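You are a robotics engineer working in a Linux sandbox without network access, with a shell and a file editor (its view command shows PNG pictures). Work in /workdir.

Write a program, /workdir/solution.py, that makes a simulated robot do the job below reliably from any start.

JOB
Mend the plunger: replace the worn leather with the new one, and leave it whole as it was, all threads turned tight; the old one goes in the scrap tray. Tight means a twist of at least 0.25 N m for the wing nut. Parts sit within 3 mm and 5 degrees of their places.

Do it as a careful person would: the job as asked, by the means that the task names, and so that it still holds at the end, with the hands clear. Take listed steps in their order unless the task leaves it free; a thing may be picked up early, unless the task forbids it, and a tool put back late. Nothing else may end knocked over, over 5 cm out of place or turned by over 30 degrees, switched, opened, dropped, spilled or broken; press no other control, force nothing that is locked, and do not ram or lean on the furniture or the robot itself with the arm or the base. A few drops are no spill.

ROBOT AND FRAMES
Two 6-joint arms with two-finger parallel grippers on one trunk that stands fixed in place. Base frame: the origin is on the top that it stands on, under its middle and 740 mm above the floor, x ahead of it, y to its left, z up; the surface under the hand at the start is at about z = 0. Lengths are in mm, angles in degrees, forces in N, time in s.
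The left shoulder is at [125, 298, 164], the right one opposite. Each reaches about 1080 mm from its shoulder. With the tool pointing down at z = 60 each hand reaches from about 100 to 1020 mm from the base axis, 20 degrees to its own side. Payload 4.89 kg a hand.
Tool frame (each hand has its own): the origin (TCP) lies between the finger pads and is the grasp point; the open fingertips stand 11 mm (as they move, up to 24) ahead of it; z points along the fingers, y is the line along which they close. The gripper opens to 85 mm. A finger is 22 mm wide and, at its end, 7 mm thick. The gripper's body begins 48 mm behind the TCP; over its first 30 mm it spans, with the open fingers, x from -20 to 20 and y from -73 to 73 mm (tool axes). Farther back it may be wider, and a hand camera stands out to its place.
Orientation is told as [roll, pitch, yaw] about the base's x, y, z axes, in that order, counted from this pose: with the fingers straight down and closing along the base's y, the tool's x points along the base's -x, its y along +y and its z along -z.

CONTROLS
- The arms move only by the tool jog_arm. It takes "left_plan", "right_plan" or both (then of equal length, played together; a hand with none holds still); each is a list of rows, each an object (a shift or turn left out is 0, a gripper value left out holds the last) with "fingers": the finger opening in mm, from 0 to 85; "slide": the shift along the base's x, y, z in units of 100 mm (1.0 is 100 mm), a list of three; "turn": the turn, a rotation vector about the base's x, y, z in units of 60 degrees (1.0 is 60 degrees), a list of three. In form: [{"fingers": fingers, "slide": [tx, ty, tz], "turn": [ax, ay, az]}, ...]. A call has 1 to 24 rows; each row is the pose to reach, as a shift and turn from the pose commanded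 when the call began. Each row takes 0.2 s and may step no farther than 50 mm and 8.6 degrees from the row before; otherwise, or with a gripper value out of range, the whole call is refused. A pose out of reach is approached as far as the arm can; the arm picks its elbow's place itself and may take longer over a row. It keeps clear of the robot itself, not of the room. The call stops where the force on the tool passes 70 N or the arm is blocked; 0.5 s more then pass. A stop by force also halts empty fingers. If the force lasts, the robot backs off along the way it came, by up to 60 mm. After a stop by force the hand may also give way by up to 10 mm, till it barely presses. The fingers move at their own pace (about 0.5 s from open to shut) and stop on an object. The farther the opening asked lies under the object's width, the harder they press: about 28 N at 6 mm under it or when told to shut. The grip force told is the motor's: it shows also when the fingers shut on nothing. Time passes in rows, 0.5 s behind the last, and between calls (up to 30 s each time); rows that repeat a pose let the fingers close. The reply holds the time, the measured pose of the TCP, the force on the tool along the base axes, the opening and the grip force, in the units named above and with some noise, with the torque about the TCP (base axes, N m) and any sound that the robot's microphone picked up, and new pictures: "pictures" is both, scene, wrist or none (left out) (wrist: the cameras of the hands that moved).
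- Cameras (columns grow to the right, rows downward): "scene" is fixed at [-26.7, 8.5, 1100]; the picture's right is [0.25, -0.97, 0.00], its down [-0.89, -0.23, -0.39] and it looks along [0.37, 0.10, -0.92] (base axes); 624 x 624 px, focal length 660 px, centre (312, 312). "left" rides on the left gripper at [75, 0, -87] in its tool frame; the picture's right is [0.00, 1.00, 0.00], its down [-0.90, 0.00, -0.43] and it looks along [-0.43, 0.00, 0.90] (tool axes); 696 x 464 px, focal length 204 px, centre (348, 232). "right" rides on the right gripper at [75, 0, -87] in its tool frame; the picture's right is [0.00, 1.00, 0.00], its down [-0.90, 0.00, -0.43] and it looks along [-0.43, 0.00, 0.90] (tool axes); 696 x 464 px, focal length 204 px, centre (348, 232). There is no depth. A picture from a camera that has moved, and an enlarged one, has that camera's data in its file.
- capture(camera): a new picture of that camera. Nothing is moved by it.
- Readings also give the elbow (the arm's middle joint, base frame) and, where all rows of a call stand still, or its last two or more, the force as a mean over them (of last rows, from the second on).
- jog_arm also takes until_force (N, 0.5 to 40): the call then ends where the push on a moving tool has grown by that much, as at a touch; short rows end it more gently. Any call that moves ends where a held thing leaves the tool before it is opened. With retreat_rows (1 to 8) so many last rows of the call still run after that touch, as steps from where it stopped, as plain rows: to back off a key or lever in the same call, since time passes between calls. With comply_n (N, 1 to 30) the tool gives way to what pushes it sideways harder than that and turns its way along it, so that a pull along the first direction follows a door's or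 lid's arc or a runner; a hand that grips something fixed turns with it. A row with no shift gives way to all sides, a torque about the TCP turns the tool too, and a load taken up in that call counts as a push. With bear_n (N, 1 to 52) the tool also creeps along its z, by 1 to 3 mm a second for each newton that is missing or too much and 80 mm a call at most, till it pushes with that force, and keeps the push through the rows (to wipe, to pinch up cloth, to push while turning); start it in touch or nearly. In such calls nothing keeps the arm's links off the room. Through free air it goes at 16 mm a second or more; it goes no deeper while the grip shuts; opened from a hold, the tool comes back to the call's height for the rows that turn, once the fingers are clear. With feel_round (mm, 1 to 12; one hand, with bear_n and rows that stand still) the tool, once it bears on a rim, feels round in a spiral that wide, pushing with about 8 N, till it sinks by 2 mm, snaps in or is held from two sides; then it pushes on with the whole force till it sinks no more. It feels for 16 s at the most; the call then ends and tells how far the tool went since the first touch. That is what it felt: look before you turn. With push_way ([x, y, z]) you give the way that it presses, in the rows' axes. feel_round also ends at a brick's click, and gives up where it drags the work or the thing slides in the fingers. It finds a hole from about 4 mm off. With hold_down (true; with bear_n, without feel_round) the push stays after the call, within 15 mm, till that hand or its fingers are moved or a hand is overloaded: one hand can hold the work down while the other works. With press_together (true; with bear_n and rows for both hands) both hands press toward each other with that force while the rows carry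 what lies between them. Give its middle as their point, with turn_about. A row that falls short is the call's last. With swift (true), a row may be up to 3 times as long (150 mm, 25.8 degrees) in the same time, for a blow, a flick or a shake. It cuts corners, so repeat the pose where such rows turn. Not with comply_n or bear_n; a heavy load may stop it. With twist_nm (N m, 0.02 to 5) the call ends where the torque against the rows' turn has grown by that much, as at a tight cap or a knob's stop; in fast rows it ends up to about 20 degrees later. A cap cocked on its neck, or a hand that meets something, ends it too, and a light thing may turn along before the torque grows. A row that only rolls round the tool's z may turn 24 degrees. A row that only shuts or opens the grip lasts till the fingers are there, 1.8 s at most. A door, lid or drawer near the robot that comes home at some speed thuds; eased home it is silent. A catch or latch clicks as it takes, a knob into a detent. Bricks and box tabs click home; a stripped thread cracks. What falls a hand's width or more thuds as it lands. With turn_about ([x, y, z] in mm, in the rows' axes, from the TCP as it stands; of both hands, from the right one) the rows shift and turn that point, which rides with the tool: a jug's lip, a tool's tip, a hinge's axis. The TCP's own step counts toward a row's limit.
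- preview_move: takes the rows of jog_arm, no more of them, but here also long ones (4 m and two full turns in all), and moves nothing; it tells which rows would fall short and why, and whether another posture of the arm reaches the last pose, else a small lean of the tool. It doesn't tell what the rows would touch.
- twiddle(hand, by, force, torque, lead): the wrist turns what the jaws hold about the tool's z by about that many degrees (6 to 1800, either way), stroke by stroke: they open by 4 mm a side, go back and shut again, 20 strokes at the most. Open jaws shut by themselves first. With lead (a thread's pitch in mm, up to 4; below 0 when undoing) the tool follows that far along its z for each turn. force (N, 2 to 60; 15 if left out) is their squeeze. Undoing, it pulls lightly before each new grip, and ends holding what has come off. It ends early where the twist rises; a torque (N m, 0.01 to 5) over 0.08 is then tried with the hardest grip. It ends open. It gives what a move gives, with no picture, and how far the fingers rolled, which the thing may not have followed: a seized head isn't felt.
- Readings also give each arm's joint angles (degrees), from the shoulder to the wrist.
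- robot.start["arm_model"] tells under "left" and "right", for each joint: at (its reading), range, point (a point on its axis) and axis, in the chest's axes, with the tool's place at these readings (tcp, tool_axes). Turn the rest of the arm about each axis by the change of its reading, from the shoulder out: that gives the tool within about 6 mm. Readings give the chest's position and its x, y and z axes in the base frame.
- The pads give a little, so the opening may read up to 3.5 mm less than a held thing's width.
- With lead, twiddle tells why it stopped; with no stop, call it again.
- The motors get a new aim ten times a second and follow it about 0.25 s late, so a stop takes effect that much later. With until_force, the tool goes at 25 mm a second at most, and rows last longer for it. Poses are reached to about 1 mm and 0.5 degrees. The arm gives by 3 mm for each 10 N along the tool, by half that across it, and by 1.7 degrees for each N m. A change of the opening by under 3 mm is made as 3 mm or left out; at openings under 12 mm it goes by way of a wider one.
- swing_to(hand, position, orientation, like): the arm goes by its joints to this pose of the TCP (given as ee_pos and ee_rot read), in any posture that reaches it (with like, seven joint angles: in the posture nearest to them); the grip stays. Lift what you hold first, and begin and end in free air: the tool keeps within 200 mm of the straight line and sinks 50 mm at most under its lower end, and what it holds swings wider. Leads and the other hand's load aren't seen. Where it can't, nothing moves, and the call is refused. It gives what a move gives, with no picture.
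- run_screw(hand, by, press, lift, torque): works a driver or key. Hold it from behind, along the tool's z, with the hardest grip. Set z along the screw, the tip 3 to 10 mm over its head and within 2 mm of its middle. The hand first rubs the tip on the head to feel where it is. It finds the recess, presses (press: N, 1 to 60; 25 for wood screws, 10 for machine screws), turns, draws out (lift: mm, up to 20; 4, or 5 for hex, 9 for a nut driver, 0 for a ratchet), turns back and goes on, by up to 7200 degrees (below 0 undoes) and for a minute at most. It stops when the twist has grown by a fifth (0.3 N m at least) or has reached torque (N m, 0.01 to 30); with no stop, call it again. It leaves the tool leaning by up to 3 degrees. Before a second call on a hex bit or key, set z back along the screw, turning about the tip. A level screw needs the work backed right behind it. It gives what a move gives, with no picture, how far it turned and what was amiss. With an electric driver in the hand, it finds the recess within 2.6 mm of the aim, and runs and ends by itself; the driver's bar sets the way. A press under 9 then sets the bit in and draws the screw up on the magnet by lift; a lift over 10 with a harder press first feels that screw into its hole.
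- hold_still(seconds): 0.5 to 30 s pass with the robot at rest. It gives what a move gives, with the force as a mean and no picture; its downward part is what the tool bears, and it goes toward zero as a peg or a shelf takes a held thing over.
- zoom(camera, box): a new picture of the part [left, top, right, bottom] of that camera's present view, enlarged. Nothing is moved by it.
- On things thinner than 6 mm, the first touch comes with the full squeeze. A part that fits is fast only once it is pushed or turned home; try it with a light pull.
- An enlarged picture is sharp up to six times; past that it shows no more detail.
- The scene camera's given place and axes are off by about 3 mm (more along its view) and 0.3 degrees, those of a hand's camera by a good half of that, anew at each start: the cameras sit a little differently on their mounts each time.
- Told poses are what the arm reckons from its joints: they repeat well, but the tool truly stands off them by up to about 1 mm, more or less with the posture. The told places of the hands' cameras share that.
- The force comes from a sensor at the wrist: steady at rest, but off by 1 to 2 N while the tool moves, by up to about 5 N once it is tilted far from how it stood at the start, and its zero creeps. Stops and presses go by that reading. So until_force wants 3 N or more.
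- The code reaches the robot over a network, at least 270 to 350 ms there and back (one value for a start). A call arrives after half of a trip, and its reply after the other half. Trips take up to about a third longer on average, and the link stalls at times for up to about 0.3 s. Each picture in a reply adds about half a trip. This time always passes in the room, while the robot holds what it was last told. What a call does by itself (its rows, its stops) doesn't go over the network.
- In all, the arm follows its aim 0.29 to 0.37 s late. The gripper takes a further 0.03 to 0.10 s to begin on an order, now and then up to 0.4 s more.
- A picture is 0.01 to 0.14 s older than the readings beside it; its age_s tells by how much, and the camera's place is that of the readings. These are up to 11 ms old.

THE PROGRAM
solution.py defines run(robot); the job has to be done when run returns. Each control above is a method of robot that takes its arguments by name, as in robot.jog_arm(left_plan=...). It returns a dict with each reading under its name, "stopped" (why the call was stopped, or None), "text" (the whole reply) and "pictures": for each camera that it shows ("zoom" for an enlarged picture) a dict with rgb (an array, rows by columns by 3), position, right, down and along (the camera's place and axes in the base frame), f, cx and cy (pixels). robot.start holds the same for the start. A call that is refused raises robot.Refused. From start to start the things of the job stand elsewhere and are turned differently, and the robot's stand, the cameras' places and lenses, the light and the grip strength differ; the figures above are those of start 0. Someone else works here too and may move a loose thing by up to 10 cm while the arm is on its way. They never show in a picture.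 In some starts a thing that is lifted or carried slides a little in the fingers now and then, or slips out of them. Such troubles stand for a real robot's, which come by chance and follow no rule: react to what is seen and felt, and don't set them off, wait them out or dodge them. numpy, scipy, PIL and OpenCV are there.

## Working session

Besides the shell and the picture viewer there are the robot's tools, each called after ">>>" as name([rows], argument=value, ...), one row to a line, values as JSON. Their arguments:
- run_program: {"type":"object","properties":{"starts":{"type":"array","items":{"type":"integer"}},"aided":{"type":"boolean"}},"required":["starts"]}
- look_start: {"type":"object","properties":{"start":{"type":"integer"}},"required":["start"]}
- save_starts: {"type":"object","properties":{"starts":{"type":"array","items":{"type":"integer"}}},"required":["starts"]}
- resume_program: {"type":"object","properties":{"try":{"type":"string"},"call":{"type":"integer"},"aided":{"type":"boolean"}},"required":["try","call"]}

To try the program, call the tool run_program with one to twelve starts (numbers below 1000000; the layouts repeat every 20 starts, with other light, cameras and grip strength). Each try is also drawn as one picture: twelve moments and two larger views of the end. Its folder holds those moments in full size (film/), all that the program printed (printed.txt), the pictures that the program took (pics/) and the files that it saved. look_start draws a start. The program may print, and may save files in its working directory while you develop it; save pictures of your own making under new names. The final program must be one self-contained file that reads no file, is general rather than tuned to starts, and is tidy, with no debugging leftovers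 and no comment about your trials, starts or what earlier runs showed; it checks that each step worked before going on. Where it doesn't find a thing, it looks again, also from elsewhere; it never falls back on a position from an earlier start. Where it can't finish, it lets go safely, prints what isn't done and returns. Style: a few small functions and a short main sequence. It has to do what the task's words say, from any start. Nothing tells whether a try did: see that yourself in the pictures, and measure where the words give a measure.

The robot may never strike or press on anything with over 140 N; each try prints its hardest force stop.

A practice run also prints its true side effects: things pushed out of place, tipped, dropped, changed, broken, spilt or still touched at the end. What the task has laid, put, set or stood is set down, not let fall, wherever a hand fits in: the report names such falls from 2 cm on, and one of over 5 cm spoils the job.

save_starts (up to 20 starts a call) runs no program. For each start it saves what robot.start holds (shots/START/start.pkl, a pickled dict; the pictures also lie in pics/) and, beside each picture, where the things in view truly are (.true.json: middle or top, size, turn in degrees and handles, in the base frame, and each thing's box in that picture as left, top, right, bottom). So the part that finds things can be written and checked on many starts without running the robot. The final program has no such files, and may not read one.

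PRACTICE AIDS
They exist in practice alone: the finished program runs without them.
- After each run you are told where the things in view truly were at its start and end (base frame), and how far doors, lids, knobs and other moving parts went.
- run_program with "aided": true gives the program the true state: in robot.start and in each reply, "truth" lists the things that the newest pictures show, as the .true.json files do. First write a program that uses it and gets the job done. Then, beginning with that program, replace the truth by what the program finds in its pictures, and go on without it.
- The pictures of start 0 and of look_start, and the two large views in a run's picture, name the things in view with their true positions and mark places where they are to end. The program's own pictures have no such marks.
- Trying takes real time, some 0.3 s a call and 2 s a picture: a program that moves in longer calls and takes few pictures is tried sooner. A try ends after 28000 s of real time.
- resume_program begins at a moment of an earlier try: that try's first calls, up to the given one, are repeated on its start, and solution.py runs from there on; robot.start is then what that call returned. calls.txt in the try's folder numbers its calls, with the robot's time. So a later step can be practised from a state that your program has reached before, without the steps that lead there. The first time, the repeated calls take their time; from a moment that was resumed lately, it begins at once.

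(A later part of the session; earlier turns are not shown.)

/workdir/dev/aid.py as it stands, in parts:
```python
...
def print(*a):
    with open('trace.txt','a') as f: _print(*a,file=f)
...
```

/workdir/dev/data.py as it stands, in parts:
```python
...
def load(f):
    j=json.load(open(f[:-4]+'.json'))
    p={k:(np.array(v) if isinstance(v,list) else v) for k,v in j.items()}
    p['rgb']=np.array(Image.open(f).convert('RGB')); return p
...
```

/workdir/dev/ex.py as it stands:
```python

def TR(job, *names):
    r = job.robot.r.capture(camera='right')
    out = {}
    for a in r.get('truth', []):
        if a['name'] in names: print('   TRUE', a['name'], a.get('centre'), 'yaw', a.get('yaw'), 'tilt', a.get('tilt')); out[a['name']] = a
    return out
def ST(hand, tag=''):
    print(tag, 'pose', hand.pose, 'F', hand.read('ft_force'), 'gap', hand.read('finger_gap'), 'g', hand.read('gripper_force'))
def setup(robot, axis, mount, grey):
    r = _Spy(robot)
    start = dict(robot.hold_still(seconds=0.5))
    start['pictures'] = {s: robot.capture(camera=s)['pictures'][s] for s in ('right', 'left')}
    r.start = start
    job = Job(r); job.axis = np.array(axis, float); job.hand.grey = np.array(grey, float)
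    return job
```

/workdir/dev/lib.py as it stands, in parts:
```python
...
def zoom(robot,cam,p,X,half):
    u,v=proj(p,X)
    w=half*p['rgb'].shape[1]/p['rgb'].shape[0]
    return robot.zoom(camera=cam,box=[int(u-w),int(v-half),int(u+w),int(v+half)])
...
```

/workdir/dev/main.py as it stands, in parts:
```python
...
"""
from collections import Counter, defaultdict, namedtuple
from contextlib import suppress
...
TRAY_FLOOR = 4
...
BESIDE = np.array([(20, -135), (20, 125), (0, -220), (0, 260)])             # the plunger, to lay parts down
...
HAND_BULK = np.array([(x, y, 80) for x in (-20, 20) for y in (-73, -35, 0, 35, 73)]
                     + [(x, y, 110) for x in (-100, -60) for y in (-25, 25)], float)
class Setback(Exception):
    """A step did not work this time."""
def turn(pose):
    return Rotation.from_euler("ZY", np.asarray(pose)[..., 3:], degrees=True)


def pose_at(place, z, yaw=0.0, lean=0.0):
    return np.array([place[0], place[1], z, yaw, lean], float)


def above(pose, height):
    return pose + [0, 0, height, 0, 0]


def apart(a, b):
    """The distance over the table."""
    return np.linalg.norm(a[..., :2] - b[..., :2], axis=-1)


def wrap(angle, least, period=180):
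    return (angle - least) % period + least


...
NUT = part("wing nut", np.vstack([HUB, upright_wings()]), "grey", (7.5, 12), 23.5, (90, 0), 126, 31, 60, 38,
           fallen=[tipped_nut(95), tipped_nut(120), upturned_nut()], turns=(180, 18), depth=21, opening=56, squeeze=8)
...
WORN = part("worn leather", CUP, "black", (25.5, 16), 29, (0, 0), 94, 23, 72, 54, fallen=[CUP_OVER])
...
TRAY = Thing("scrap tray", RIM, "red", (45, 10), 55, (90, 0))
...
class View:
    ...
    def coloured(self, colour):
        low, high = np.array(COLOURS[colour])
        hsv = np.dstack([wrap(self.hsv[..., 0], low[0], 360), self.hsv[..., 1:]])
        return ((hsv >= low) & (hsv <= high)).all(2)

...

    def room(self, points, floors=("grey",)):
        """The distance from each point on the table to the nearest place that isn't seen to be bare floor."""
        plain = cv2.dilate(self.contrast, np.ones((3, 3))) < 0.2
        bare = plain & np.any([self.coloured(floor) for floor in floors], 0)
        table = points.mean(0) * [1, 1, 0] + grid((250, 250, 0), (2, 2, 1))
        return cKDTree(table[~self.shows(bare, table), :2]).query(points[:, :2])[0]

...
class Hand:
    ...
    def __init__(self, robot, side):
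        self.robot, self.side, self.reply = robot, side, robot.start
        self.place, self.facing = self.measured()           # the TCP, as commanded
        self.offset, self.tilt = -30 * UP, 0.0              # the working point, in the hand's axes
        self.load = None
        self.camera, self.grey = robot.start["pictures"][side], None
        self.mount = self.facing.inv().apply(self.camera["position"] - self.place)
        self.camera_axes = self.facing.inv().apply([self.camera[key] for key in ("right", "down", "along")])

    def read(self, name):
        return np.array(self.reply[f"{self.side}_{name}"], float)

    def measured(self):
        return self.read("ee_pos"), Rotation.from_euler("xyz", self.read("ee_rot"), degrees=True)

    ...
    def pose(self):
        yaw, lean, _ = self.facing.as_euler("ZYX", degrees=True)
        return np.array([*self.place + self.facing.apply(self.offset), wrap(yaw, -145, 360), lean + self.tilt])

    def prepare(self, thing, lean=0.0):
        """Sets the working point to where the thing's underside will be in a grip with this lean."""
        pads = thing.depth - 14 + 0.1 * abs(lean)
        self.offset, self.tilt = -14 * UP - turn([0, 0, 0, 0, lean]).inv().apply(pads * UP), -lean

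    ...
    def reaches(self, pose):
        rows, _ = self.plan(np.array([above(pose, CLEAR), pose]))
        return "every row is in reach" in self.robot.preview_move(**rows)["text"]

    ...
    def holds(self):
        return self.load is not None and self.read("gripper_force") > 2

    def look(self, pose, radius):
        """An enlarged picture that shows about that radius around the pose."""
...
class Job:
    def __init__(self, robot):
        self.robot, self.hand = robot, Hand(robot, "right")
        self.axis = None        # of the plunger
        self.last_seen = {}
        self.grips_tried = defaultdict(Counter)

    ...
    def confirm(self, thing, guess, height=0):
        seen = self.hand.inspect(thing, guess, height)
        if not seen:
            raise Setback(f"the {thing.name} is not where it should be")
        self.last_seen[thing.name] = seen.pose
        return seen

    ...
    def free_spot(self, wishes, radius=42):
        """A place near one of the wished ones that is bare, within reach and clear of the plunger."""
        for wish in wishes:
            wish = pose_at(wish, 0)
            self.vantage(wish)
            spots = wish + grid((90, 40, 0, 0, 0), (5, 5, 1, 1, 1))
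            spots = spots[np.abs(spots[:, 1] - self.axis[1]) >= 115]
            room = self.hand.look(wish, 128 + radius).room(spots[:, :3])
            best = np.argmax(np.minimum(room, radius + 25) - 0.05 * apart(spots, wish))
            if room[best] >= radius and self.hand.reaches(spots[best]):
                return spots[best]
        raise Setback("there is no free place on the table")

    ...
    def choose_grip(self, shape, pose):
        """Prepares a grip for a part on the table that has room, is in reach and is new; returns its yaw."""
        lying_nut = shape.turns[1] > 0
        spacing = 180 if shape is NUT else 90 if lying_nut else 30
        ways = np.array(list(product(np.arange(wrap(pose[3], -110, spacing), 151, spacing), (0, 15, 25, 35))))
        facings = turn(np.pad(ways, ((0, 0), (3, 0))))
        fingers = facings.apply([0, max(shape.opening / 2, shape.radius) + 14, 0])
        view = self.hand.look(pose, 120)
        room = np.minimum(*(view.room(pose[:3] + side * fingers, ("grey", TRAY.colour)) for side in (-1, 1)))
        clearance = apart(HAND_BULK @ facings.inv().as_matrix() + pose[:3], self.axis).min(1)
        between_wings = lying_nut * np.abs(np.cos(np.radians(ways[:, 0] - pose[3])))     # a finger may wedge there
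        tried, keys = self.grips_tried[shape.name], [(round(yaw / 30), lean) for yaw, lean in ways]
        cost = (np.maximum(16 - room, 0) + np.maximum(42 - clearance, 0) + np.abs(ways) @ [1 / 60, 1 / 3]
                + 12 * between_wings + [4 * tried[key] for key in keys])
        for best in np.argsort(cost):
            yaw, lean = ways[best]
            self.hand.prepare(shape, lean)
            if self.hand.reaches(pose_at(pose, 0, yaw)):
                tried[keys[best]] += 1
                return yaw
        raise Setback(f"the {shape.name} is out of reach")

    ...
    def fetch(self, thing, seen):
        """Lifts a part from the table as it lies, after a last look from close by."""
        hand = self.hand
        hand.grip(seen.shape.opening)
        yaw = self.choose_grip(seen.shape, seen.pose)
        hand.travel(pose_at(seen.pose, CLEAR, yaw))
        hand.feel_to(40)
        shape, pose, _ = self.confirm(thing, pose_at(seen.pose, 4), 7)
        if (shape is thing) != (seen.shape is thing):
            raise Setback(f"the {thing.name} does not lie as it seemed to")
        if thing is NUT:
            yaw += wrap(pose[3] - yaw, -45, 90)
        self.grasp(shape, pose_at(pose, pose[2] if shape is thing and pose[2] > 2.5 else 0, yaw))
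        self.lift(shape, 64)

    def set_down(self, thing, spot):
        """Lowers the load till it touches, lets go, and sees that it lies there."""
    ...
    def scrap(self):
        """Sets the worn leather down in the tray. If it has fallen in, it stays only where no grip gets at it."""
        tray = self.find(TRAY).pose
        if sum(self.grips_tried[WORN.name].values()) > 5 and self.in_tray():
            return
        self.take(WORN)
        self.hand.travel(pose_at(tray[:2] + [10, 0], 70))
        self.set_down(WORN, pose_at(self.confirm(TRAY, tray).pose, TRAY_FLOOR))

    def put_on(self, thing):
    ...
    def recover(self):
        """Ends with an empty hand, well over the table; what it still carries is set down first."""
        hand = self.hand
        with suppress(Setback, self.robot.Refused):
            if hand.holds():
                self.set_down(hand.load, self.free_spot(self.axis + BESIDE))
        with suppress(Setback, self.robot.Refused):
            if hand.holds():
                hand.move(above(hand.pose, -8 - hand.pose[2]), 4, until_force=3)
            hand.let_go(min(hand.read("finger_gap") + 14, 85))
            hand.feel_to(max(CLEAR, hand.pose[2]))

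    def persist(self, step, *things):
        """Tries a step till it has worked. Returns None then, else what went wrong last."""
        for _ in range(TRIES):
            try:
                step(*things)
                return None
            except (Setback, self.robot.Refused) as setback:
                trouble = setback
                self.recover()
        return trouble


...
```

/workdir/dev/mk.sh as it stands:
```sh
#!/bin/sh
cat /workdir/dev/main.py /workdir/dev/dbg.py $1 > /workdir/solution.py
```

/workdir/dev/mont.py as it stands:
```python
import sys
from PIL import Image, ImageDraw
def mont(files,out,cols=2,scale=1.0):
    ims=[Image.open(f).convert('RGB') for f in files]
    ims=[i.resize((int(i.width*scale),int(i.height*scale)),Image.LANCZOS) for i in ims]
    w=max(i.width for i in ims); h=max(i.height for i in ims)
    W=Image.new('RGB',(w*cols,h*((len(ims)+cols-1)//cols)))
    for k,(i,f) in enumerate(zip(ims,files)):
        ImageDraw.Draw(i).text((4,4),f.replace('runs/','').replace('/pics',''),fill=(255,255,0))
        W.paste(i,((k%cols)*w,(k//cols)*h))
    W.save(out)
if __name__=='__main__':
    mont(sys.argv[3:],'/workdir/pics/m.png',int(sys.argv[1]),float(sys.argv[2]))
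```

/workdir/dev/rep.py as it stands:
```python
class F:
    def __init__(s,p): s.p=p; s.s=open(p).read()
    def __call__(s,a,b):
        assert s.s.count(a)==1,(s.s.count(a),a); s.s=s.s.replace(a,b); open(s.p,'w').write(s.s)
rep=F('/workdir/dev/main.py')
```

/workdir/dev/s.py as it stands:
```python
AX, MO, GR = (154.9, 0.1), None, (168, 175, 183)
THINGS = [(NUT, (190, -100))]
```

```bash
cd /workdir; cp dev/main.py solution.py; grep -h "stopped" runs/041_start60/trace.txt | grep "until_force.: 3" | head -1 | cut -c130-330
```

```text
7 (right hand): the force on the tool changed by as much as was asked; the 
```

```bash
cd /workdir; cp dev/main.py dev/main_v4.py; python3 - <<'E'
import sys; sys.path.insert(0,'dev')
from rep import *
rep('''self.hand.reaches(spots[best]):''','''self.hand.reaches(above(spots[best], -30)):''')
rep('''"""A place near one of the wished ones that is bare, within reach and clear of the plunger."""''','''"""A place near one of the wished ones that is bare, well within reach and clear of the plunger."""''')
rep('''        with suppress(Setback, self.robot.Refused):
            if hand.holds():
                self.set_down(hand.load, self.free_spot(self.axis + BESIDE))
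''','''        for side in BESIDE:
            with suppress(Setback, self.robot.Refused):
                if hand.holds():
                    self.set_down(hand.load, self.free_spot([self.axis + side]))
''')
rep('''            self.place, self.facing = self.measured()
            raise Setback("something gave way or jammed between the fingers")
''','''            self.place, self.facing = self.measured()
            if "passed its limit" in self.reply["stopped"]:
                raise Setback("something jammed between the fingers")
''')
rep('''        self.set_down(WORN, pose_at(self.confirm(TRAY, tray).pose, TRAY_FLOOR))
''','''        now = self.confirm(TRAY, tray).pose      # the load hides part of it, so this only tells whether it has moved
        self.set_down(WORN, pose_at(now if apart(now, tray) > 8 else tray, TRAY_FLOOR))
''')
rep('''                trouble = setback
''','''                print(f"Setback: {setback}.")
                trouble = setback
''')
E
cp dev/main.py solution.py; awk 'length>120' solution.py; python3 -c "exec(open('solution.py').read(),{})"
```

```text
(no output)
```

>>> run_program(starts=[1010,1011,1012,1013,1014,1015,1016,1017,1018,1019,1026,1025])

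```text
start 1010: the program ran to its end; ended at 762 s after 368 calls; force stops 0; side effects: none; picture: runs/055_start1010/film.png
truly, at the start (base frame, mm): new leather middle [179.0, -77.0, 9.0], turned 18.0 degrees; follower plate middle [255.0, 50.0, 119.0], turned -90.0 degrees; wing nut middle [255.0, 50.0, 138.0], turned -90.0 degrees; worn leather middle [255.0, 50.0, 103.0], turned -90.0 degrees; scrap top [235.0, 290.0, 4.0], turned -90.0 degrees; leaflet middle [541.0, 53.0, 133.0], turned -99.0 degrees
truly, at the end (base frame, mm): new leather middle [254.0, 50.0, 103.0], turned 18.0 degrees; follower plate middle [255.0, 50.0, 119.0], turned -90.0 degrees; wing nut middle [255.0, 50.0, 139.0], turned 67.0 degrees; worn leather middle [234.0, 292.0, 13.0], turned -90.0 degrees; scrap top [235.0, 290.0, 4.0], turned -90.0 degrees; scrap tray middle [235.0, 290.0, 14.0], turned -90.0 degrees; leaflet middle [541.0, 53.0, 133.0], turned -99.0 degrees
The plunger is mended.

start 1011: the program ran to its end; ended at 793 s after 376 calls; force stops 0; side effects: none; picture: runs/055_start1011/film.png
truly, at the start (base frame, mm): new leather middle [226.0, -227.0, 9.0], turned -35.0 degrees; follower plate middle [305.0, -100.0, 119.0], turned -90.0 degrees; wing nut middle [305.0, -100.0, 138.0], turned -90.0 degrees; worn leather middle [305.0, -100.0, 103.0], turned -90.0 degrees; scrap top [285.0, 140.0, 4.0], turned -90.0 degrees; leaflet middle [526.0, -76.0, 133.0], turned -87.0 degrees
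truly, at the end (base frame, mm): new leather middle [306.0, -100.0, 103.0], turned -34.0 degrees; follower plate middle [305.0, -100.0, 119.0], turned -90.0 degrees; wing nut middle [305.0, -100.0, 139.0], turned 69.0 degrees; worn leather middle [285.0, 140.0, 13.0], turned -90.0 degrees; scrap top [285.0, 140.0, 4.0], turned -90.0 degrees; scrap tray middle [285.0, 140.0, 14.0], turned -90.0 degrees; leaflet middle [526.0, -76.0, 133.0], turned -87.0 degrees
Setback: the wing nut is not where it should be.
The plunger is mended.

start 1012: the program ran to its end; ended at 746 s after 361 calls; force stops 0; side effects: none; picture: runs/055_start1012/film.png
truly, at the start (base frame, mm): new leather middle [313.0, -206.0, 9.0], turned -174.0 degrees; follower plate middle [305.0, 0.0, 119.0], turned -90.0 degrees; wing nut middle [305.0, 0.0, 138.0], turned -90.0 degrees; worn leather middle [305.0, 0.0, 103.0], turned -90.0 degrees; scrap top [285.0, 240.0, 4.0], turned -90.0 degrees; leaflet middle [537.0, -111.0, 133.0], turned -78.0 degrees; scrap tray middle [285.0, 240.0, 14.0], turned -90.0 degrees
truly, at the end (base frame, mm): new leather middle [305.0, 0.0, 103.0], turned -173.0 degrees; follower plate middle [305.0, 1.0, 119.0], turned -99.0 degrees; wing nut middle [305.0, 0.0, 139.0], turned 51.0 degrees; worn leather middle [285.0, 242.0, 13.0], turned -95.0 degrees; scrap top [285.0, 240.0, 4.0], turned -90.0 degrees; scrap tray middle [285.0, 240.0, 14.0], turned -90.0 degrees
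The plunger is mended.

start 1013: the program ran to its end; ended at 966 s after 469 calls; force stops 0; side effects: none; picture: runs/055_start1013/film.png
truly, at the start (base frame, mm): new leather middle [144.0, -223.0, 9.0], turned 84.0 degrees; follower plate middle [155.0, 0.0, 119.0], turned -90.0 degrees; wing nut middle [155.0, 0.0, 138.0], turned -90.0 degrees; worn leather middle [155.0, 0.0, 103.0], turned -90.0 degrees; leaflet middle [419.0, 123.0, 133.0], turned -71.0 degrees; grease tin middle [590.0, -480.0, 25.0], turned -90.0 degrees
truly, at the end (base frame, mm): new leather middle [155.0, 0.0, 103.0], turned 83.0 degrees; follower plate middle [155.0, 0.0, 119.0], turned -95.0 degrees; wing nut middle [155.0, 0.0, 139.0], turned 78.0 degrees; worn leather middle [135.0, 240.0, 13.0], turned -90.0 degrees; scrap top [135.0, 240.0, 4.0], turned -90.0 degrees; leaflet middle [419.0, 123.0, 133.0], turned -71.0 degrees; scrap tray middle [135.0, 240.0, 14.0], turned -90.0 degrees
Setback: the follower plate is not where it should be.
Setback: a part slipped out of the fingers.
Setback: the wing nut is not in the fingers as it should be.
Setback: the follower plate is not in its place.
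The plunger is mended.

start 1014: the program ran to its end; ended at 806 s after 395 calls; force stops 0; side effects: none; picture: runs/055_start1014/film.png
truly, at the start (base frame, mm): new leather middle [222.0, -186.0, 9.0], turned -121.0 degrees; follower plate middle [305.0, -100.0, 119.0], turned -90.0 degrees; wing nut middle [305.0, -100.0, 138.0], turned -90.0 degrees; worn leather middle [305.0, -100.0, 103.0], turned -90.0 degrees; scrap top [285.0, 140.0, 4.0], turned -90.0 degrees; leaflet middle [563.0, -186.0, 133.0], turned -73.0 degrees; scrap tray middle [285.0, 140.0, 14.0], turned -90.0 degrees
truly, at the end (base frame, mm): new leather middle [305.0, -100.0, 103.0], turned -121.0 degrees; follower plate middle [304.0, -100.0, 119.0], turned -95.0 degrees; wing nut middle [305.0, -100.0, 138.0], turned 47.0 degrees; worn leather middle [284.0, 140.0, 13.0], turned -90.0 degrees; scrap top [285.0, 140.0, 4.0], turned -90.0 degrees; scrap tray middle [285.0, 140.0, 14.0], turned -90.0 degrees
The plunger is mended.

start 1015: the program ran to its end; ended at 909 s after 412 calls; force stops 0; side effects: none; picture: runs/055_start1015/film.png
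truly, at the start (base frame, mm): new leather middle [282.0, -234.0, 9.0], turned -107.0 degrees; follower plate middle [255.0, -100.0, 119.0], turned -90.0 degrees; wing nut middle [255.0, -100.0, 138.0], turned -90.0 degrees; worn leather middle [255.0, -100.0, 103.0], turned -90.0 degrees; scrap top [235.0, 140.0, 4.0], turned -90.0 degrees; leaflet middle [539.0, -44.0, 133.0], turned -83.0 degrees
truly, at the end (base frame, mm): new leather middle [254.0, -100.0, 103.0], turned -106.0 degrees; follower plate middle [254.0, -100.0, 119.0], turned -100.0 degrees; wing nut middle [255.0, -100.0, 139.0], turned 67.0 degrees; worn leather middle [236.0, 140.0, 13.0], turned -90.0 degrees; scrap top [235.0, 140.0, 4.0], turned -90.0 degrees; scrap tray middle [235.0, 140.0, 14.0], turned -90.0 degrees; leaflet middle [539.0, -44.0, 133.0], turned -83.0 degrees
Setback: the follower plate is not in the fingers.
The plunger is mended.

start 1016: the program ran to its end; ended at 930 s after 432 calls; force stops 0; side effects: none; picture: runs/055_start1016/film.png
truly, at the start (base frame, mm): new leather middle [148.0, -38.0, 9.0], turned -30.0 degrees; follower plate middle [255.0, 0.0, 119.0], turned -90.0 degrees; wing nut middle [255.0, 0.0, 138.0], turned -90.0 degrees; worn leather middle [255.0, 0.0, 103.0], turned -90.0 degrees; scrap top [235.0, 240.0, 4.0], turned -90.0 degrees; leaflet middle [558.0, 6.0, 133.0], turned -76.0 degrees
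truly, at the end (base frame, mm): new leather middle [255.0, 0.0, 103.0], turned -25.0 degrees; follower plate middle [255.0, 0.0, 119.0], turned -90.0 degrees; wing nut middle [255.0, 0.0, 139.0], turned 66.0 degrees; worn leather middle [235.0, 240.0, 13.0], turned -90.0 degrees; scrap top [235.0, 240.0, 4.0], turned -90.0 degrees; scrap tray middle [235.0, 240.0, 14.0], turned -90.0 degrees; leaflet middle [558.0, 6.0, 133.0], turned -76.0 degrees
Setback: the new leather is not where it should be.
Setback: the new leather is not where it should be.
Setback: the new leather is not where it should be.
The plunger is mended.

start 1017: the program ran to its end; ended at 770 s after 377 calls; force stops 0; side effects: none; picture: runs/055_start1017/film.png
truly, at the start (base frame, mm): new leather middle [103.0, -200.0, 9.0], turned 142.0 degrees; follower plate middle [205.0, 0.0, 119.0], turned -90.0 degrees; wing nut middle [205.0, 0.0, 138.0], turned -90.0 degrees; worn leather middle [205.0, 0.0, 103.0], turned -90.0 degrees; leaflet middle [416.0, 72.0, 133.0], turned -75.0 degrees; grease tin middle [640.0, -480.0, 25.0], turned -90.0 degrees; scrap tray middle [185.0, 240.0, 14.0], turned -90.0 degrees
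truly, at the end (base frame, mm): new leather middle [205.0, 0.0, 103.0], turned 142.0 degrees; follower plate middle [206.0, 0.0, 119.0], turned -90.0 degrees; wing nut middle [205.0, 0.0, 139.0], turned 63.0 degrees; worn leather middle [185.0, 240.0, 13.0], turned -90.0 degrees; scrap top [185.0, 240.0, 4.0], turned -90.0 degrees; scrap tray middle [185.0, 240.0, 14.0], turned -90.0 degrees; leaflet middle [416.0, 72.0, 133.0], turned -75.0 degrees
The plunger is mended.

start 1018: the program ran to its end; ended at 832 s after 390 calls; force stops 0; side effects: none; picture: runs/055_start1018/film.png
truly, at the start (base frame, mm): new leather middle [251.0, -188.0, 9.0], turned 124.0 degrees; follower plate middle [255.0, -50.0, 119.0], turned -90.0 degrees; wing nut middle [255.0, -50.0, 138.0], turned -90.0 degrees; worn leather middle [255.0, -50.0, 103.0], turned -90.0 degrees; scrap top [235.0, 190.0, 4.0], turned -90.0 degrees; leaflet middle [444.0, 81.0, 133.0], turned -88.0 degrees; grease tin middle [690.0, -530.0, 25.0], turned -90.0 degrees
truly, at the end (base frame, mm): new leather middle [256.0, -50.0, 103.0], turned 124.0 degrees; follower plate middle [255.0, -50.0, 119.0], turned -91.0 degrees; wing nut middle [255.0, -50.0, 139.0], turned 71.0 degrees; worn leather middle [236.0, 192.0, 13.0], turned -91.0 degrees; scrap top [235.0, 190.0, 4.0], turned -90.0 degrees; leaflet middle [444.0, 81.0, 133.0], turned -88.0 degrees; scrap tray middle [235.0, 190.0, 14.0], turned -90.0 degrees
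The plunger is mended.

start 1019: the program ran to its end; ended at 780 s after 371 calls; force stops 0; side effects: none; picture: runs/055_start1019/film.png
truly, at the start (base frame, mm): new leather middle [315.0, -100.0, 9.0], turned -170.0 degrees; follower plate middle [205.0, -100.0, 119.0], turned -90.0 degrees; wing nut middle [205.0, -100.0, 138.0], turned -90.0 degrees; worn leather middle [205.0, -100.0, 103.0], turned -90.0 degrees; scrap top [185.0, 140.0, 4.0], turned -90.0 degrees; leaflet middle [505.0, -87.0, 133.0], turned -81.0 degrees
truly, at the end (base frame, mm): new leather middle [206.0, -100.0, 103.0], turned -170.0 degrees; follower plate middle [206.0, -100.0, 119.0], turned -99.0 degrees; wing nut middle [205.0, -100.0, 139.0], turned 63.0 degrees; worn leather middle [185.0, 140.0, 13.0], turned -90.0 degrees; scrap top [185.0, 140.0, 4.0], turned -90.0 degrees; scrap tray middle [185.0, 140.0, 14.0], turned -90.0 degrees; leaflet middle [505.0, -87.0, 133.0], turned -81.0 degrees
The plunger is mended.

start 1026: the program ran to its end; ended at 1364 s after 661 calls; force stops 0; side effects: none; picture: runs/055_start1026/film.png
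truly, at the start (base frame, mm): new leather middle [97.0, -191.0, 9.0], turned -126.0 degrees; follower plate middle [205.0, -100.0, 119.0], turned -90.0 degrees; wing nut middle [205.0, -100.0, 138.0], turned -90.0 degrees; worn leather middle [205.0, -100.0, 103.0], turned -90.0 degrees; scrap top [185.0, 140.0, 4.0], turned -90.0 degrees; leaflet middle [447.0, 11.0, 133.0], turned -98.0 degrees; grease tin middle [640.0, -580.0, 25.0], turned -90.0 degrees
truly, at the end (base frame, mm): new leather middle [206.0, -100.0, 103.0], turned -125.0 degrees; follower plate middle [205.0, -100.0, 119.0], turned -91.0 degrees; wing nut middle [265.0, 102.0, 8.0], turned 52.0 degrees; worn leather middle [179.0, 140.0, 13.0], turned -93.0 degrees; scrap top [179.0, 140.0, 4.0], turned -93.0 degrees; scrap tray middle [179.0, 140.0, 14.0], turned -93.0 degrees; leaflet middle [447.0, 11.0, 133.0], turned -98.0 degrees
Setback: a part slipped out of the fingers.
Setback: a part slipped out of the fingers.
Setback: something is in the way of the fingers at the wing nut.
Setback: the wing nut is not where it should be.
Setback: the wing nut is not where it should be.
Setback: something is in the way of the fingers at the wing nut.
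Setback: the wing nut is not where it should be.
Setback: something is in the way of the fingers at the wing nut.
Setback: something is in the way of the fingers at the wing nut.
Setback: something is in the way of the fingers at the wing nut.
Setback: something is in the way of the fingers at the wing nut.
Setback: the wing nut is not where it should be.
Setback: something is in the way of the fingers at the wing nut.
Setback: something is in the way of the fingers at the wing nut.
Setback: something is in the way of the fingers at the wing nut.
Setback: something is in the way of the fingers at the wing nut.
Stopped, as something is in the way of the fingers at the wing nut. Not done: screw on the wing nut; turn the wing nut tight; check the work.

start 1025: the program ran to its end; ended at 1067 s after 528 calls; force stops 0; side effects: none; picture: runs/055_start1025/film.png
truly, at the start (base frame, mm): new leather middle [135.0, -258.0, 9.0], turned -35.0 degrees; follower plate middle [205.0, -100.0, 119.0], turned -90.0 degrees; wing nut middle [205.0, -100.0, 138.0], turned -90.0 degrees; worn leather middle [205.0, -100.0, 103.0], turned -90.0 degrees; scrap top [185.0, 140.0, 4.0], turned -90.0 degrees; leaflet middle [504.0, -230.0, 133.0], turned -100.0 degrees; grease tin middle [640.0, -580.0, 25.0], turned -90.0 degrees
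truly, at the end (base frame, mm): new leather middle [205.0, -100.0, 103.0], turned -35.0 degrees; follower plate middle [205.0, -99.0, 119.0], turned -96.0 degrees; wing nut middle [205.0, -100.0, 139.0], turned 27.0 degrees; worn leather middle [185.0, 140.0, 13.0], turned -93.0 degrees; scrap top [185.0, 140.0, 4.0], turned -90.0 degrees; scrap tray middle [185.0, 140.0, 14.0], turned -90.0 degrees
Setback: the leather clings to the follower plate.
Setback: a part slipped out of the fingers.
Setback: a part slipped out of the fingers.
Setback: the wing nut is not in the fingers as it should be.
The plunger is mended.
```

```bash
cd /workdir; cp dev/main.py dev/main_v5.py; python3 - <<'E'
import glob,json
import numpy as np
fs=sorted(glob.glob('runs/055_start1026/pics/*zoom*.json'),key=lambda f:int(f.split('/')[-1].split('_')[0]))
L=[l.split() for l in open('runs/055_start1026/calls.txt')]
zc=[l[0] for l in L if l[3]=='zoom']
low=[]
for i,f in enumerate(fs):
    j=json.load(open(f)); p=[round(x) for x in j['position']]
    if p[2]<200 and i>40:
        r=j['right']; print(i,zc[i],p,'yaw',round(np.degrees(np.arctan2(-r[0],r[1]))),'along z',j['along'][2]); low.append(f[:-4]+'png')
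open('/tmp/l','w').write(' '.join(low[-16:]))
E
python3 dev/mont.py 4 0.42 $(cat /tmp/l)
```

```text
46 239 [76, 17, 157] yaw 0 along z -0.9031
58 276 [208, 109, 148] yaw -11 along z -0.9034
67 307 [206, 153, 149] yaw -39 along z -0.9024
75 334 [321, 58, 149] yaw 140 along z -0.9045
83 357 [206, 154, 149] yaw -40 along z -0.9018
92 381 [228, 135, 166] yaw -39 along z -0.9838
101 408 [322, 59, 148] yaw 141 along z -0.9036
109 431 [300, 76, 166] yaw 140 along z -0.9836
117 458 [206, 154, 149] yaw -40 along z -0.9039
125 488 [243, 122, 173] yaw -39 along z -1.0
134 517 [227, 136, 166] yaw -39 along z -0.9822
142 543 [322, 58, 148] yaw 141 along z -0.9015
151 569 [284, 89, 172] yaw 140 along z -0.9999
159 597 [299, 76, 166] yaw 141 along z -0.9827
167 625 [262, 108, 177] yaw -39 along z -0.9865
175 654 [206, 154, 148] yaw -40 along z -0.9031
```

View /workdir/pics/m.png

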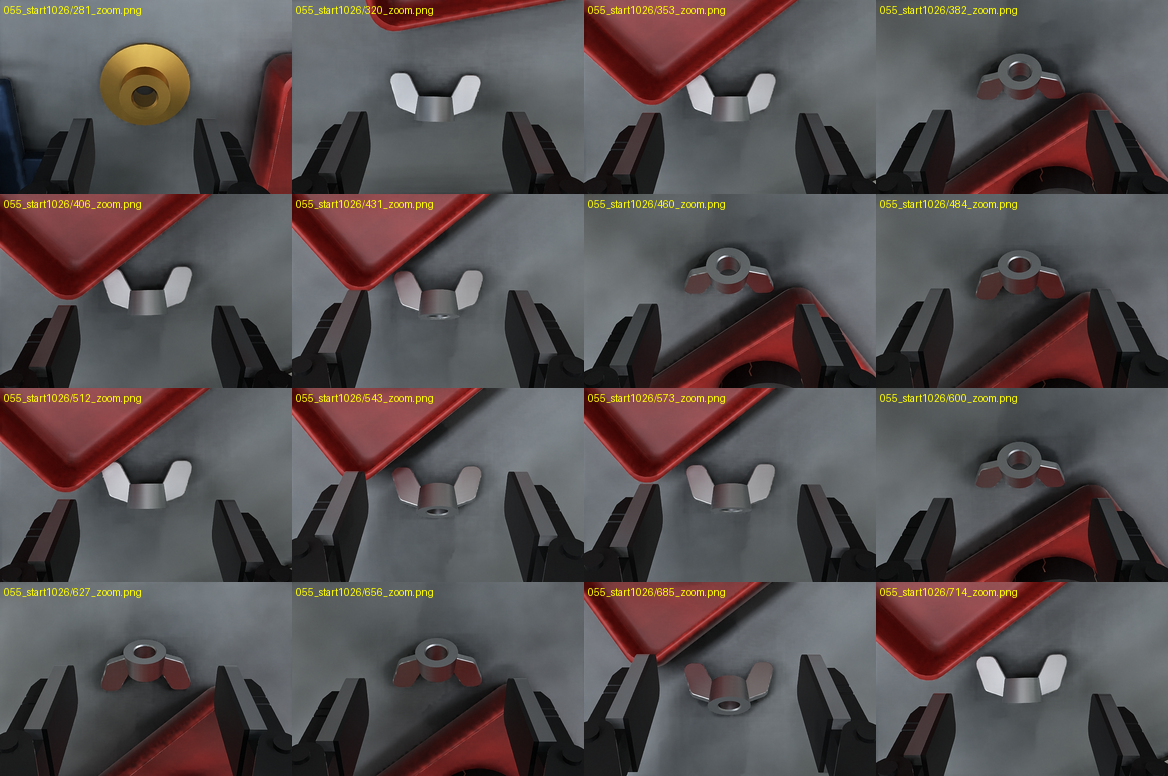

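```bash
cd /workdir; python3 - <<'E'
import sys; sys.path.insert(0,'dev')
from rep import *
rep('''    def room(self, points, floors=("grey",)):''','''    def room(self, points, floor="grey"):''')
rep('''        plain = cv2.dilate(self.contrast, np.ones((3, 3))) < 0.2
        bare = plain & np.any([self.coloured(floor) for floor in floors], 0)
''','''        bare = self.coloured(floor) & (cv2.dilate(self.contrast, np.ones((3, 3))) < 0.2)
''')
rep('from collections import Counter, defaultdict, namedtuple','from collections import defaultdict, namedtuple')
rep('self.grips_tried = defaultdict(Counter)','self.grips_tried = defaultdict(list)')
s=rep.s; a=s.index('        lying_nut = shape.turns[1] > 0'); b=s.index('        raise Setback(f"the {shape.name} is out of reach")')
rep(s[a:b],'''        spacing = 180 if shape is NUT else 15
        ways = np.array(list(product(np.arange(wrap(pose[3], -110, spacing), 151, spacing), (0, 15, 25, 35))))
        facings = turn(np.pad(ways, ((0, 0), (3, 0))))
        fingers = facings.apply([0, max(shape.opening / 2, shape.radius) + 14, 0])
        view = self.hand.look(pose, 120)
        room = np.max([np.minimum(view.room(pose[:3] + fingers, floor), view.room(pose[:3] - fingers, floor))
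                       for floor in ("grey", TRAY.colour)], 0)
        clearance = apart(HAND_BULK @ facings.inv().as_matrix() + pose[:3], self.axis).min(1)
        cost = np.maximum(16 - room, 0) + np.maximum(42 - clearance, 0) + np.abs(ways) @ [1 / 60, 1 / 3]
        if shape.turns[1]:      # a lying nut is best taken by its tips: a finger may wedge between the wings
            cost += 12 * np.abs(np.cos(np.radians(ways[:, 0] - pose[3])))
        for yaw, lean in self.grips_tried[shape.name]:
            cost += 2 * (np.abs(wrap(ways[:, 0] - yaw, -90)) < 20) * (1 + (ways[:, 1] == lean))
        for yaw, lean in ways[np.argsort(cost)]:
            self.hand.prepare(shape, lean)
            if self.hand.reaches(pose_at(pose, 0, yaw)):
                self.grips_tried[shape.name].append((yaw, lean))
                return yaw
''')
rep('if sum(self.grips_tried[WORN.name].values()) > 5 and','if len(self.grips_tried[WORN.name]) > 5 and')
rep('''        if thing is NUT:
            yaw += wrap(pose[3] - yaw, -45, 90)
''','''        yaw += wrap(pose[3] - seen.pose[3], -90)
''')
E
grep -n "spacing" dev/main.py; sed -n '296,312p' runs/055_start1026/calls.txt | tr '\n' ' '; sed -n '276,292p' runs/055_start1026/calls.txt | tr '\n' ' '; python3 - <<'E'
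from PIL import Image; import numpy as np, glob
f=sorted(glob.glob('/workdir/runs/055_start1026/pics/*zoom.png'),key=lambda f:int(f.split('/')[-1].split('_')[0]))[0]
print(np.median(np.array(Image.open(f).convert('RGB')).reshape(-1,3),0))
E
grep "STEP run_down" runs/040_start66/trace.txt; grep -n "STEP run_down" -A1 runs/040_start66/trace.txt | cut -c1-60; grep -m1 "wing nut (fallen).*true" runs/040_start66/trace.txt
```

```text
446:        spacing = 180 if shape is NUT else 15
447:        ways = np.array(list(product(np.arange(wrap(pose[3], -110, spacing), 151, spacing), (0, 15, 25, 35))))
296 604.7 s jog_arm 297 606.1 s jog_arm 298 606.4 s zoom 299 606.9 s preview_move 300 608.5 s jog_arm 301 608.8 s zoom 302 609.4 s preview_move 303 612.4 s jog_arm 304 615.4 s jog_arm 305 619.0 s jog_arm 306 622.4 s jog_arm 307 622.7 s zoom 308 627.7 s jog_arm 309 629.1 s jog_arm 310 630.9 s jog_arm 311 632.5 s jog_arm 312 636.4 s jog_arm 276 560.4 s zoom 277 565.3 s jog_arm 278 566.7 s jog_arm 279 569.5 s jog_arm 280 571.2 s jog_arm 281 574.1 s jog_arm 282 575.7 s jog_arm 283 579.3 s jog_arm 284 582.7 s jog_arm 285 585.1 s jog_arm 286 585.4 s zoom 287 585.9 s zoom 288 588.7 s jog_arm 289 591.1 s jog_arm 290 591.4 s zoom 291 592.3 s zoom 292 594.5 s zoom [131. 136. 142.]
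STEP run_down axis [205.5 -99.8] mount [-76.5   1.5  89.6] grey [129. 129. 127.]
364:STEP run_down axis [205.5 -99.8] mount [-76.5   1.5  89.
365-349 pic80 SEE wing nut [205.5 -99.8 123.1  25.9   0. ] s
116 pic13 SEE wing nut (fallen) [206.2 -71.8   0.  120.6 -15.1] s=0.42 c=0.25 true [201.0, 41.0, 8.0] 111.0 tilt 120
```

```bash
cd /workdir; cat > dev/e7.py <<'E'
def run(robot):
    job = setup(robot, AX, MO, GR); hand = job.hand
    for thing, at in THINGS:
        job.last_seen[thing.name] = np.array(at, float)
        print(thing.name, job.persist(job.pick_up, thing), job.grips_tried[thing.name]); TR(job, thing.name)
E
printf "AX, MO, GR = (205, -100), None, (131, 136, 142)\nTHINGS = [(NUT, (265, 100))]\n" > dev/s.py; sh dev/mk.sh "dev/ex.py dev/s.py dev/e7.py"
```

```text
(no output)
```

>>> resume_program(try="055_start1026", call=285, aided=true)

```text
start 1026: the program ran to its end; ended at 912 s after 150 calls; force stops 0; side effects: wp nut is still touched; picture: runs/056_start1026/film.png
truly, at the start (base frame, mm): new leather middle [97.0, -191.0, 9.0], turned -126.0 degrees; follower plate middle [205.0, -100.0, 119.0], turned -90.0 degrees; wing nut middle [205.0, -100.0, 138.0], turned -90.0 degrees; worn leather middle [205.0, -100.0, 103.0], turned -90.0 degrees; scrap top [185.0, 140.0, 4.0], turned -90.0 degrees; leaflet middle [447.0, 11.0, 133.0], turned -98.0 degrees; grease tin middle [640.0, -580.0, 25.0], turned -90.0 degrees
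truly, at the end (base frame, mm): new leather middle [206.0, -100.0, 103.0], turned -125.0 degrees; follower plate middle [205.0, -100.0, 119.0], turned -91.0 degrees; wing nut middle [361.0, -513.0, 76.0], turned 12.0 degrees; worn leather middle [185.0, 140.0, 13.0], turned -90.0 degrees; scrap top [185.0, 140.0, 4.0], turned -90.0 degrees; grease tin middle [640.0, -580.0, 25.0], turned -90.0 degrees
18 wing nut gone; Setback: the wing nut is not where it should be.
38 wing nut gone; Setback: the wing nut is not where it should be.
58 wing nut gone; Setback: the wing nut is not where it should be.
78 wing nut gone; Setback: the wing nut is not where it should be.
wing nut None [(np.float64(-9.143100000000004), np.float64(0.0)), (np.float64(-9.438800000000015), np.float64(0.0)), (np.float64(-9.438800000000015), np.float64(0.0)), (np.float64(-39.438800000000015), np.float64(0.0)), (np.float64(-8.847399999999993), np.float64(15.0)), (np.float64(-77.6602), np.float64(0.0))]
   TRUE wing nut [361.0, -513.0, 76.0] yaw 12.0 tilt 0
```

```bash
cd /workdir; printf "AX, MO, GR = (205.5, -99.8), None, (129, 129, 127)\nTHINGS = [(NUT, (201, 41))]\n" > dev/s.py; sh dev/mk.sh "dev/ex.py dev/s.py dev/e7.py"
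```

```text
(no output)
```

>>> resume_program(try="040_start66", call=348, aided=true)

```text
start 66: the program ran to its end; ended at 1083 s after 178 calls; force stops 0; side effects: wp nut is still touched; picture: runs/057_start66/film.png
truly, at the start (base frame, mm): new leather middle [97.0, -191.0, 9.0], turned -126.0 degrees; follower plate middle [205.0, -100.0, 119.0], turned -90.0 degrees; wing nut middle [205.0, -100.0, 138.0], turned -90.0 degrees; worn leather middle [205.0, -100.0, 103.0], turned -90.0 degrees; scrap top [185.0, 140.0, 4.0], turned -90.0 degrees; grease tin middle [640.0, -580.0, 25.0], turned -90.0 degrees; leaflet middle [447.0, 11.0, 133.0], turned -98.0 degrees
truly, at the end (base frame, mm): new leather middle [206.0, -100.0, 103.0], turned -120.0 degrees; follower plate middle [205.0, -100.0, 119.0], turned -90.0 degrees; wing nut middle [342.0, -551.0, 76.0], turned 172.0 degrees; worn leather middle [188.0, 146.0, 13.0], turned -161.0 degrees; scrap top [184.0, 145.0, 4.0], turned -90.0 degrees; grease tin middle [640.0, -580.0, 25.0], turned -90.0 degrees
20 something is in way of fingers at wing nut; Setback: something is in the way of the fingers at the wing nut.
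44 something is in way of fingers at wing nut; Setback: something is in the way of the fingers at the wing nut.
67 something is in way of fingers at wing nut; Setback: something is in the way of the fingers at the wing nut.
112 a part slipped out of fingers; Setback: a part slipped out of the fingers.
121 wing nut gone; wing nut None [(np.float64(32.411400000000015), np.float64(0.0)), (np.float64(32.411400000000015), np.float64(0.0)), (np.float64(2.707099999999997), np.float64(0.0)), (np.float64(62.41129999999998), np.float64(0.0)), (np.float64(-88.23670000000004), np.float64(0.0)), (np.float64(82.6172), np.float64(0.0))]
   TRUE wing nut [342.0, -551.0, 76.0] yaw 172.0 tilt 0
```

```bash
cd /workdir; cp dev/main_v5.py solution.py
```

```text
(no output)
```

```bash
cd /workdir; grep -B4 "SETBACK" runs/056_start1026/trace.txt | grep -v "^--" | cut -c1-125 | head -20; grep "'f': 8" runs/056_start1026/trace.txt runs/057_start66/trace.txt | cut -c1-170;  grep -B1 "SETBACK something" runs/057_start66/trace.txt | cut -c1-120; grep "SEE" runs/057_start66/trace.txt | sed -n '5,8p' | cut -c1-130; python3 - <<'E'
import glob,re
out=[]
for run,n in (('056_start1026',(4,5)),('057_start66',(4,5))):
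    fs=sorted(glob.glob(f'runs/{run}/pics/*zoom*.png'),key=lambda f:int(f.split('/')[-1].split('_')[0]))
    out+=[fs[i] for i in n]
open('/tmp/l','w').write(' '.join(out))
E
python3 dev/mont.py 4 0.45 $(cat /tmp/l)
```

```text
18 pic6 SEE wing nut [255.8 116.1  -3.5 -50.9   0. ] s=0.21 c=0.75 true [265.0, 102.0, 8.0] 52.0 tilt 120
18 pic6 SEE wing nut (fallen) [255.5 111.2   6.8 -93.3   3.3] s=0.29 c=0.42 true [265.0, 102.0, 8.0] 52.0 tilt 120
18 pic6 SEE wing nut (fallen) [ 254.5  101.3    1.5 -140.5  -32.4] s=0.32 c=0.58 true [265.0, 102.0, 8.0] 52.0 tilt 120
18 pic6 SEE wing nut (fallen) [251.7 107.4   7.1  74.3 -29.5] s=0.29 c=0.42 true [265.0, 102.0, 8.0] 52.0 tilt 120
SETBACK the wing nut is not where it should be
38 pic12 SEE wing nut [256.  107.7  -5.3  47.9   0. ] s=0.20 c=0.33 true [265.0, 102.0, 8.0] 52.0 tilt 120
38 pic12 SEE wing nut (fallen) [256.  111.4   5.9 -91.    8.1] s=0.29 c=0.42 true [265.0, 102.0, 8.0] 52.0 tilt 120
38 pic12 SEE wing nut (fallen) [ 253.5  101.6    3.  -140.5  -33.8] s=0.30 c=0.50 true [265.0, 102.0, 8.0] 52.0 tilt 120
38 pic12 SEE wing nut (fallen) [253.  108.6   4.1  77.1 -32.9] s=0.29 c=0.25 true [265.0, 102.0, 8.0] 52.0 tilt 120
SETBACK the wing nut is not where it should be
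58 pic18 SEE wing nut [254.8 108.2  -3.5  47.    0. ] s=0.19 c=0.33 true [265.0, 102.0, 8.0] 52.0 tilt 120
58 pic18 SEE wing nut (fallen) [254.6 111.5   8.2 -86.7  11.4] s=0.30 c=0.42 true [265.0, 102.0, 8.0] 52.0 tilt 120
58 pic18 SEE wing nut (fallen) [ 252.8  101.6    3.9 -141.   -34.3] s=0.30 c=0.50 true [265.0, 102.0, 8.0] 52.0 tilt 120
58 pic18 SEE wing nut (fallen) [252.  107.8   5.2  76.7 -31.4] s=0.28 c=0.25 true [265.0, 102.0, 8.0] 52.0 tilt 120
SETBACK the wing nut is not where it should be
78 pic24 SEE wing nut [253.9 110.6  -4.6  37.3   0. ] s=0.21 c=0.42 true [265.0, 102.0, 8.0] 52.0 tilt 120
78 pic24 SEE wing nut (fallen) [261.6 118.2  -5.7 -87.6  31.9] s=0.28 c=0.83 true [265.0, 102.0, 8.0] 52.0 tilt 120
78 pic24 SEE wing nut (fallen) [ 256.2   96.4   -5.7 -149.5  -34.8] s=0.35 c=0.42 true [265.0, 102.0, 8.0] 52.0 tilt 120
78 pic24 SEE wing nut (fallen) [ 259.6  107.4   -6.9 -109.5   32.4] s=0.27 c=0.42 true [265.0, 102.0, 8.0] 52.0 tilt 120
SETBACK the wing nut is not where it should be
runs/056_start1026/trace.txt:102 t=805.6 n=2 {'f': 8.0} p=[268.8,105.2,24.3] r=[0.1,14.7,-8.8] F=[-1.6,0.5,4.4] Tz=0.04 gap=44.1 g=36.2
runs/056_start1026/trace.txt:120 t=847.5 n=2 {'f': 8.0} p=[359.5,-499.5,21.7] r=[0.0,0.0,-19.8] F=[-1.6,0.8,3.9] Tz=0.04 gap=46.9 g=35.9
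runs/057_start66/trace.txt:92 t=877.1 n=2 {'f': 8.0} p=[199.8,45.1,22.5] r=[0.0,0.0,63.8] F=[-0.1,-0.7,3.6] Tz=-0.01 gap=43.2 g=37.4
runs/057_start66/trace.txt:108 t=916.7 n=2 {'f': 8.0} p=[359.5,-497.4,21.9] r=[0.0,0.0,-15.1] F=[0.5,-0.5,2.6] Tz=0.0 gap=46.1 g=37.8
runs/057_start66/trace.txt:135 t=981.0 n=2 {'f': 8.0} p=[342.7,-544.2,22.2] r=[0.1,0.1,-88.2] F=[-0.7,0.2,4.7] Tz=-0.01 gap=46.1 g=37.7
runs/057_start66/trace.txt:148 t=1014.6 n=2 {'f': 8.0} p=[344.0,-536.8,22.0] r=[0.0,0.0,81.0] F=[-0.8,0.1,4.0] Tz=0.01 gap=46.7 g=37.5
20 t=722.2 n=9 {'until_force': 10} p=[199.5,45.8,47.5] r=[0.4,-0.3,33.0] F=[-0.1,-1.2,2.5] Tz=-0.03 gap=56.3 g=0.2 stopp
SETBACK something is in the way of the fingers at the wing nut
--
44 t=773.2 n=9 {'until_force': 10} p=[199.5,46.0,47.3] r=[0.3,-0.2,33.3] F=[0.7,-0.9,3.1] Tz=0.0 gap=56.3 g=0.4 stopped 
SETBACK something is in the way of the fingers at the wing nut
--
67 t=822.9 n=9 {'until_force': 10} p=[200.7,46.6,46.7] r=[0.4,0.1,2.5] F=[-0.5,-1.1,3.6] Tz=0.02 gap=57.0 g=0.6 stopped 
SETBACK something is in the way of the fingers at the wing nut
6 pic3 SEE wing nut [210.2  46.9   0.   79.9  -0. ] s=0.26 c=1.00 true [205.0, 45.0, 9.0] 122.0 tilt 97
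6 pic3 SEE wing nut (fallen) [201.1  45.2   0.  122.4 -16. ] s=0.72 c=1.00 true [205.0, 45.0, 9.0] 122.0 tilt 97
6 pic3 SEE wing nut (fallen) [205.8  44.9   0.  113.5   3.3] s=0.38 c=1.00 true [205.0, 45.0, 9.0] 122.0 tilt 97
6 pic3 SEE wing nut (fallen) [212.9  50.4   0.  184.8  -0.9] s=0.33 c=1.00 true [205.0, 45.0, 9.0] 122.0 tilt 97
```

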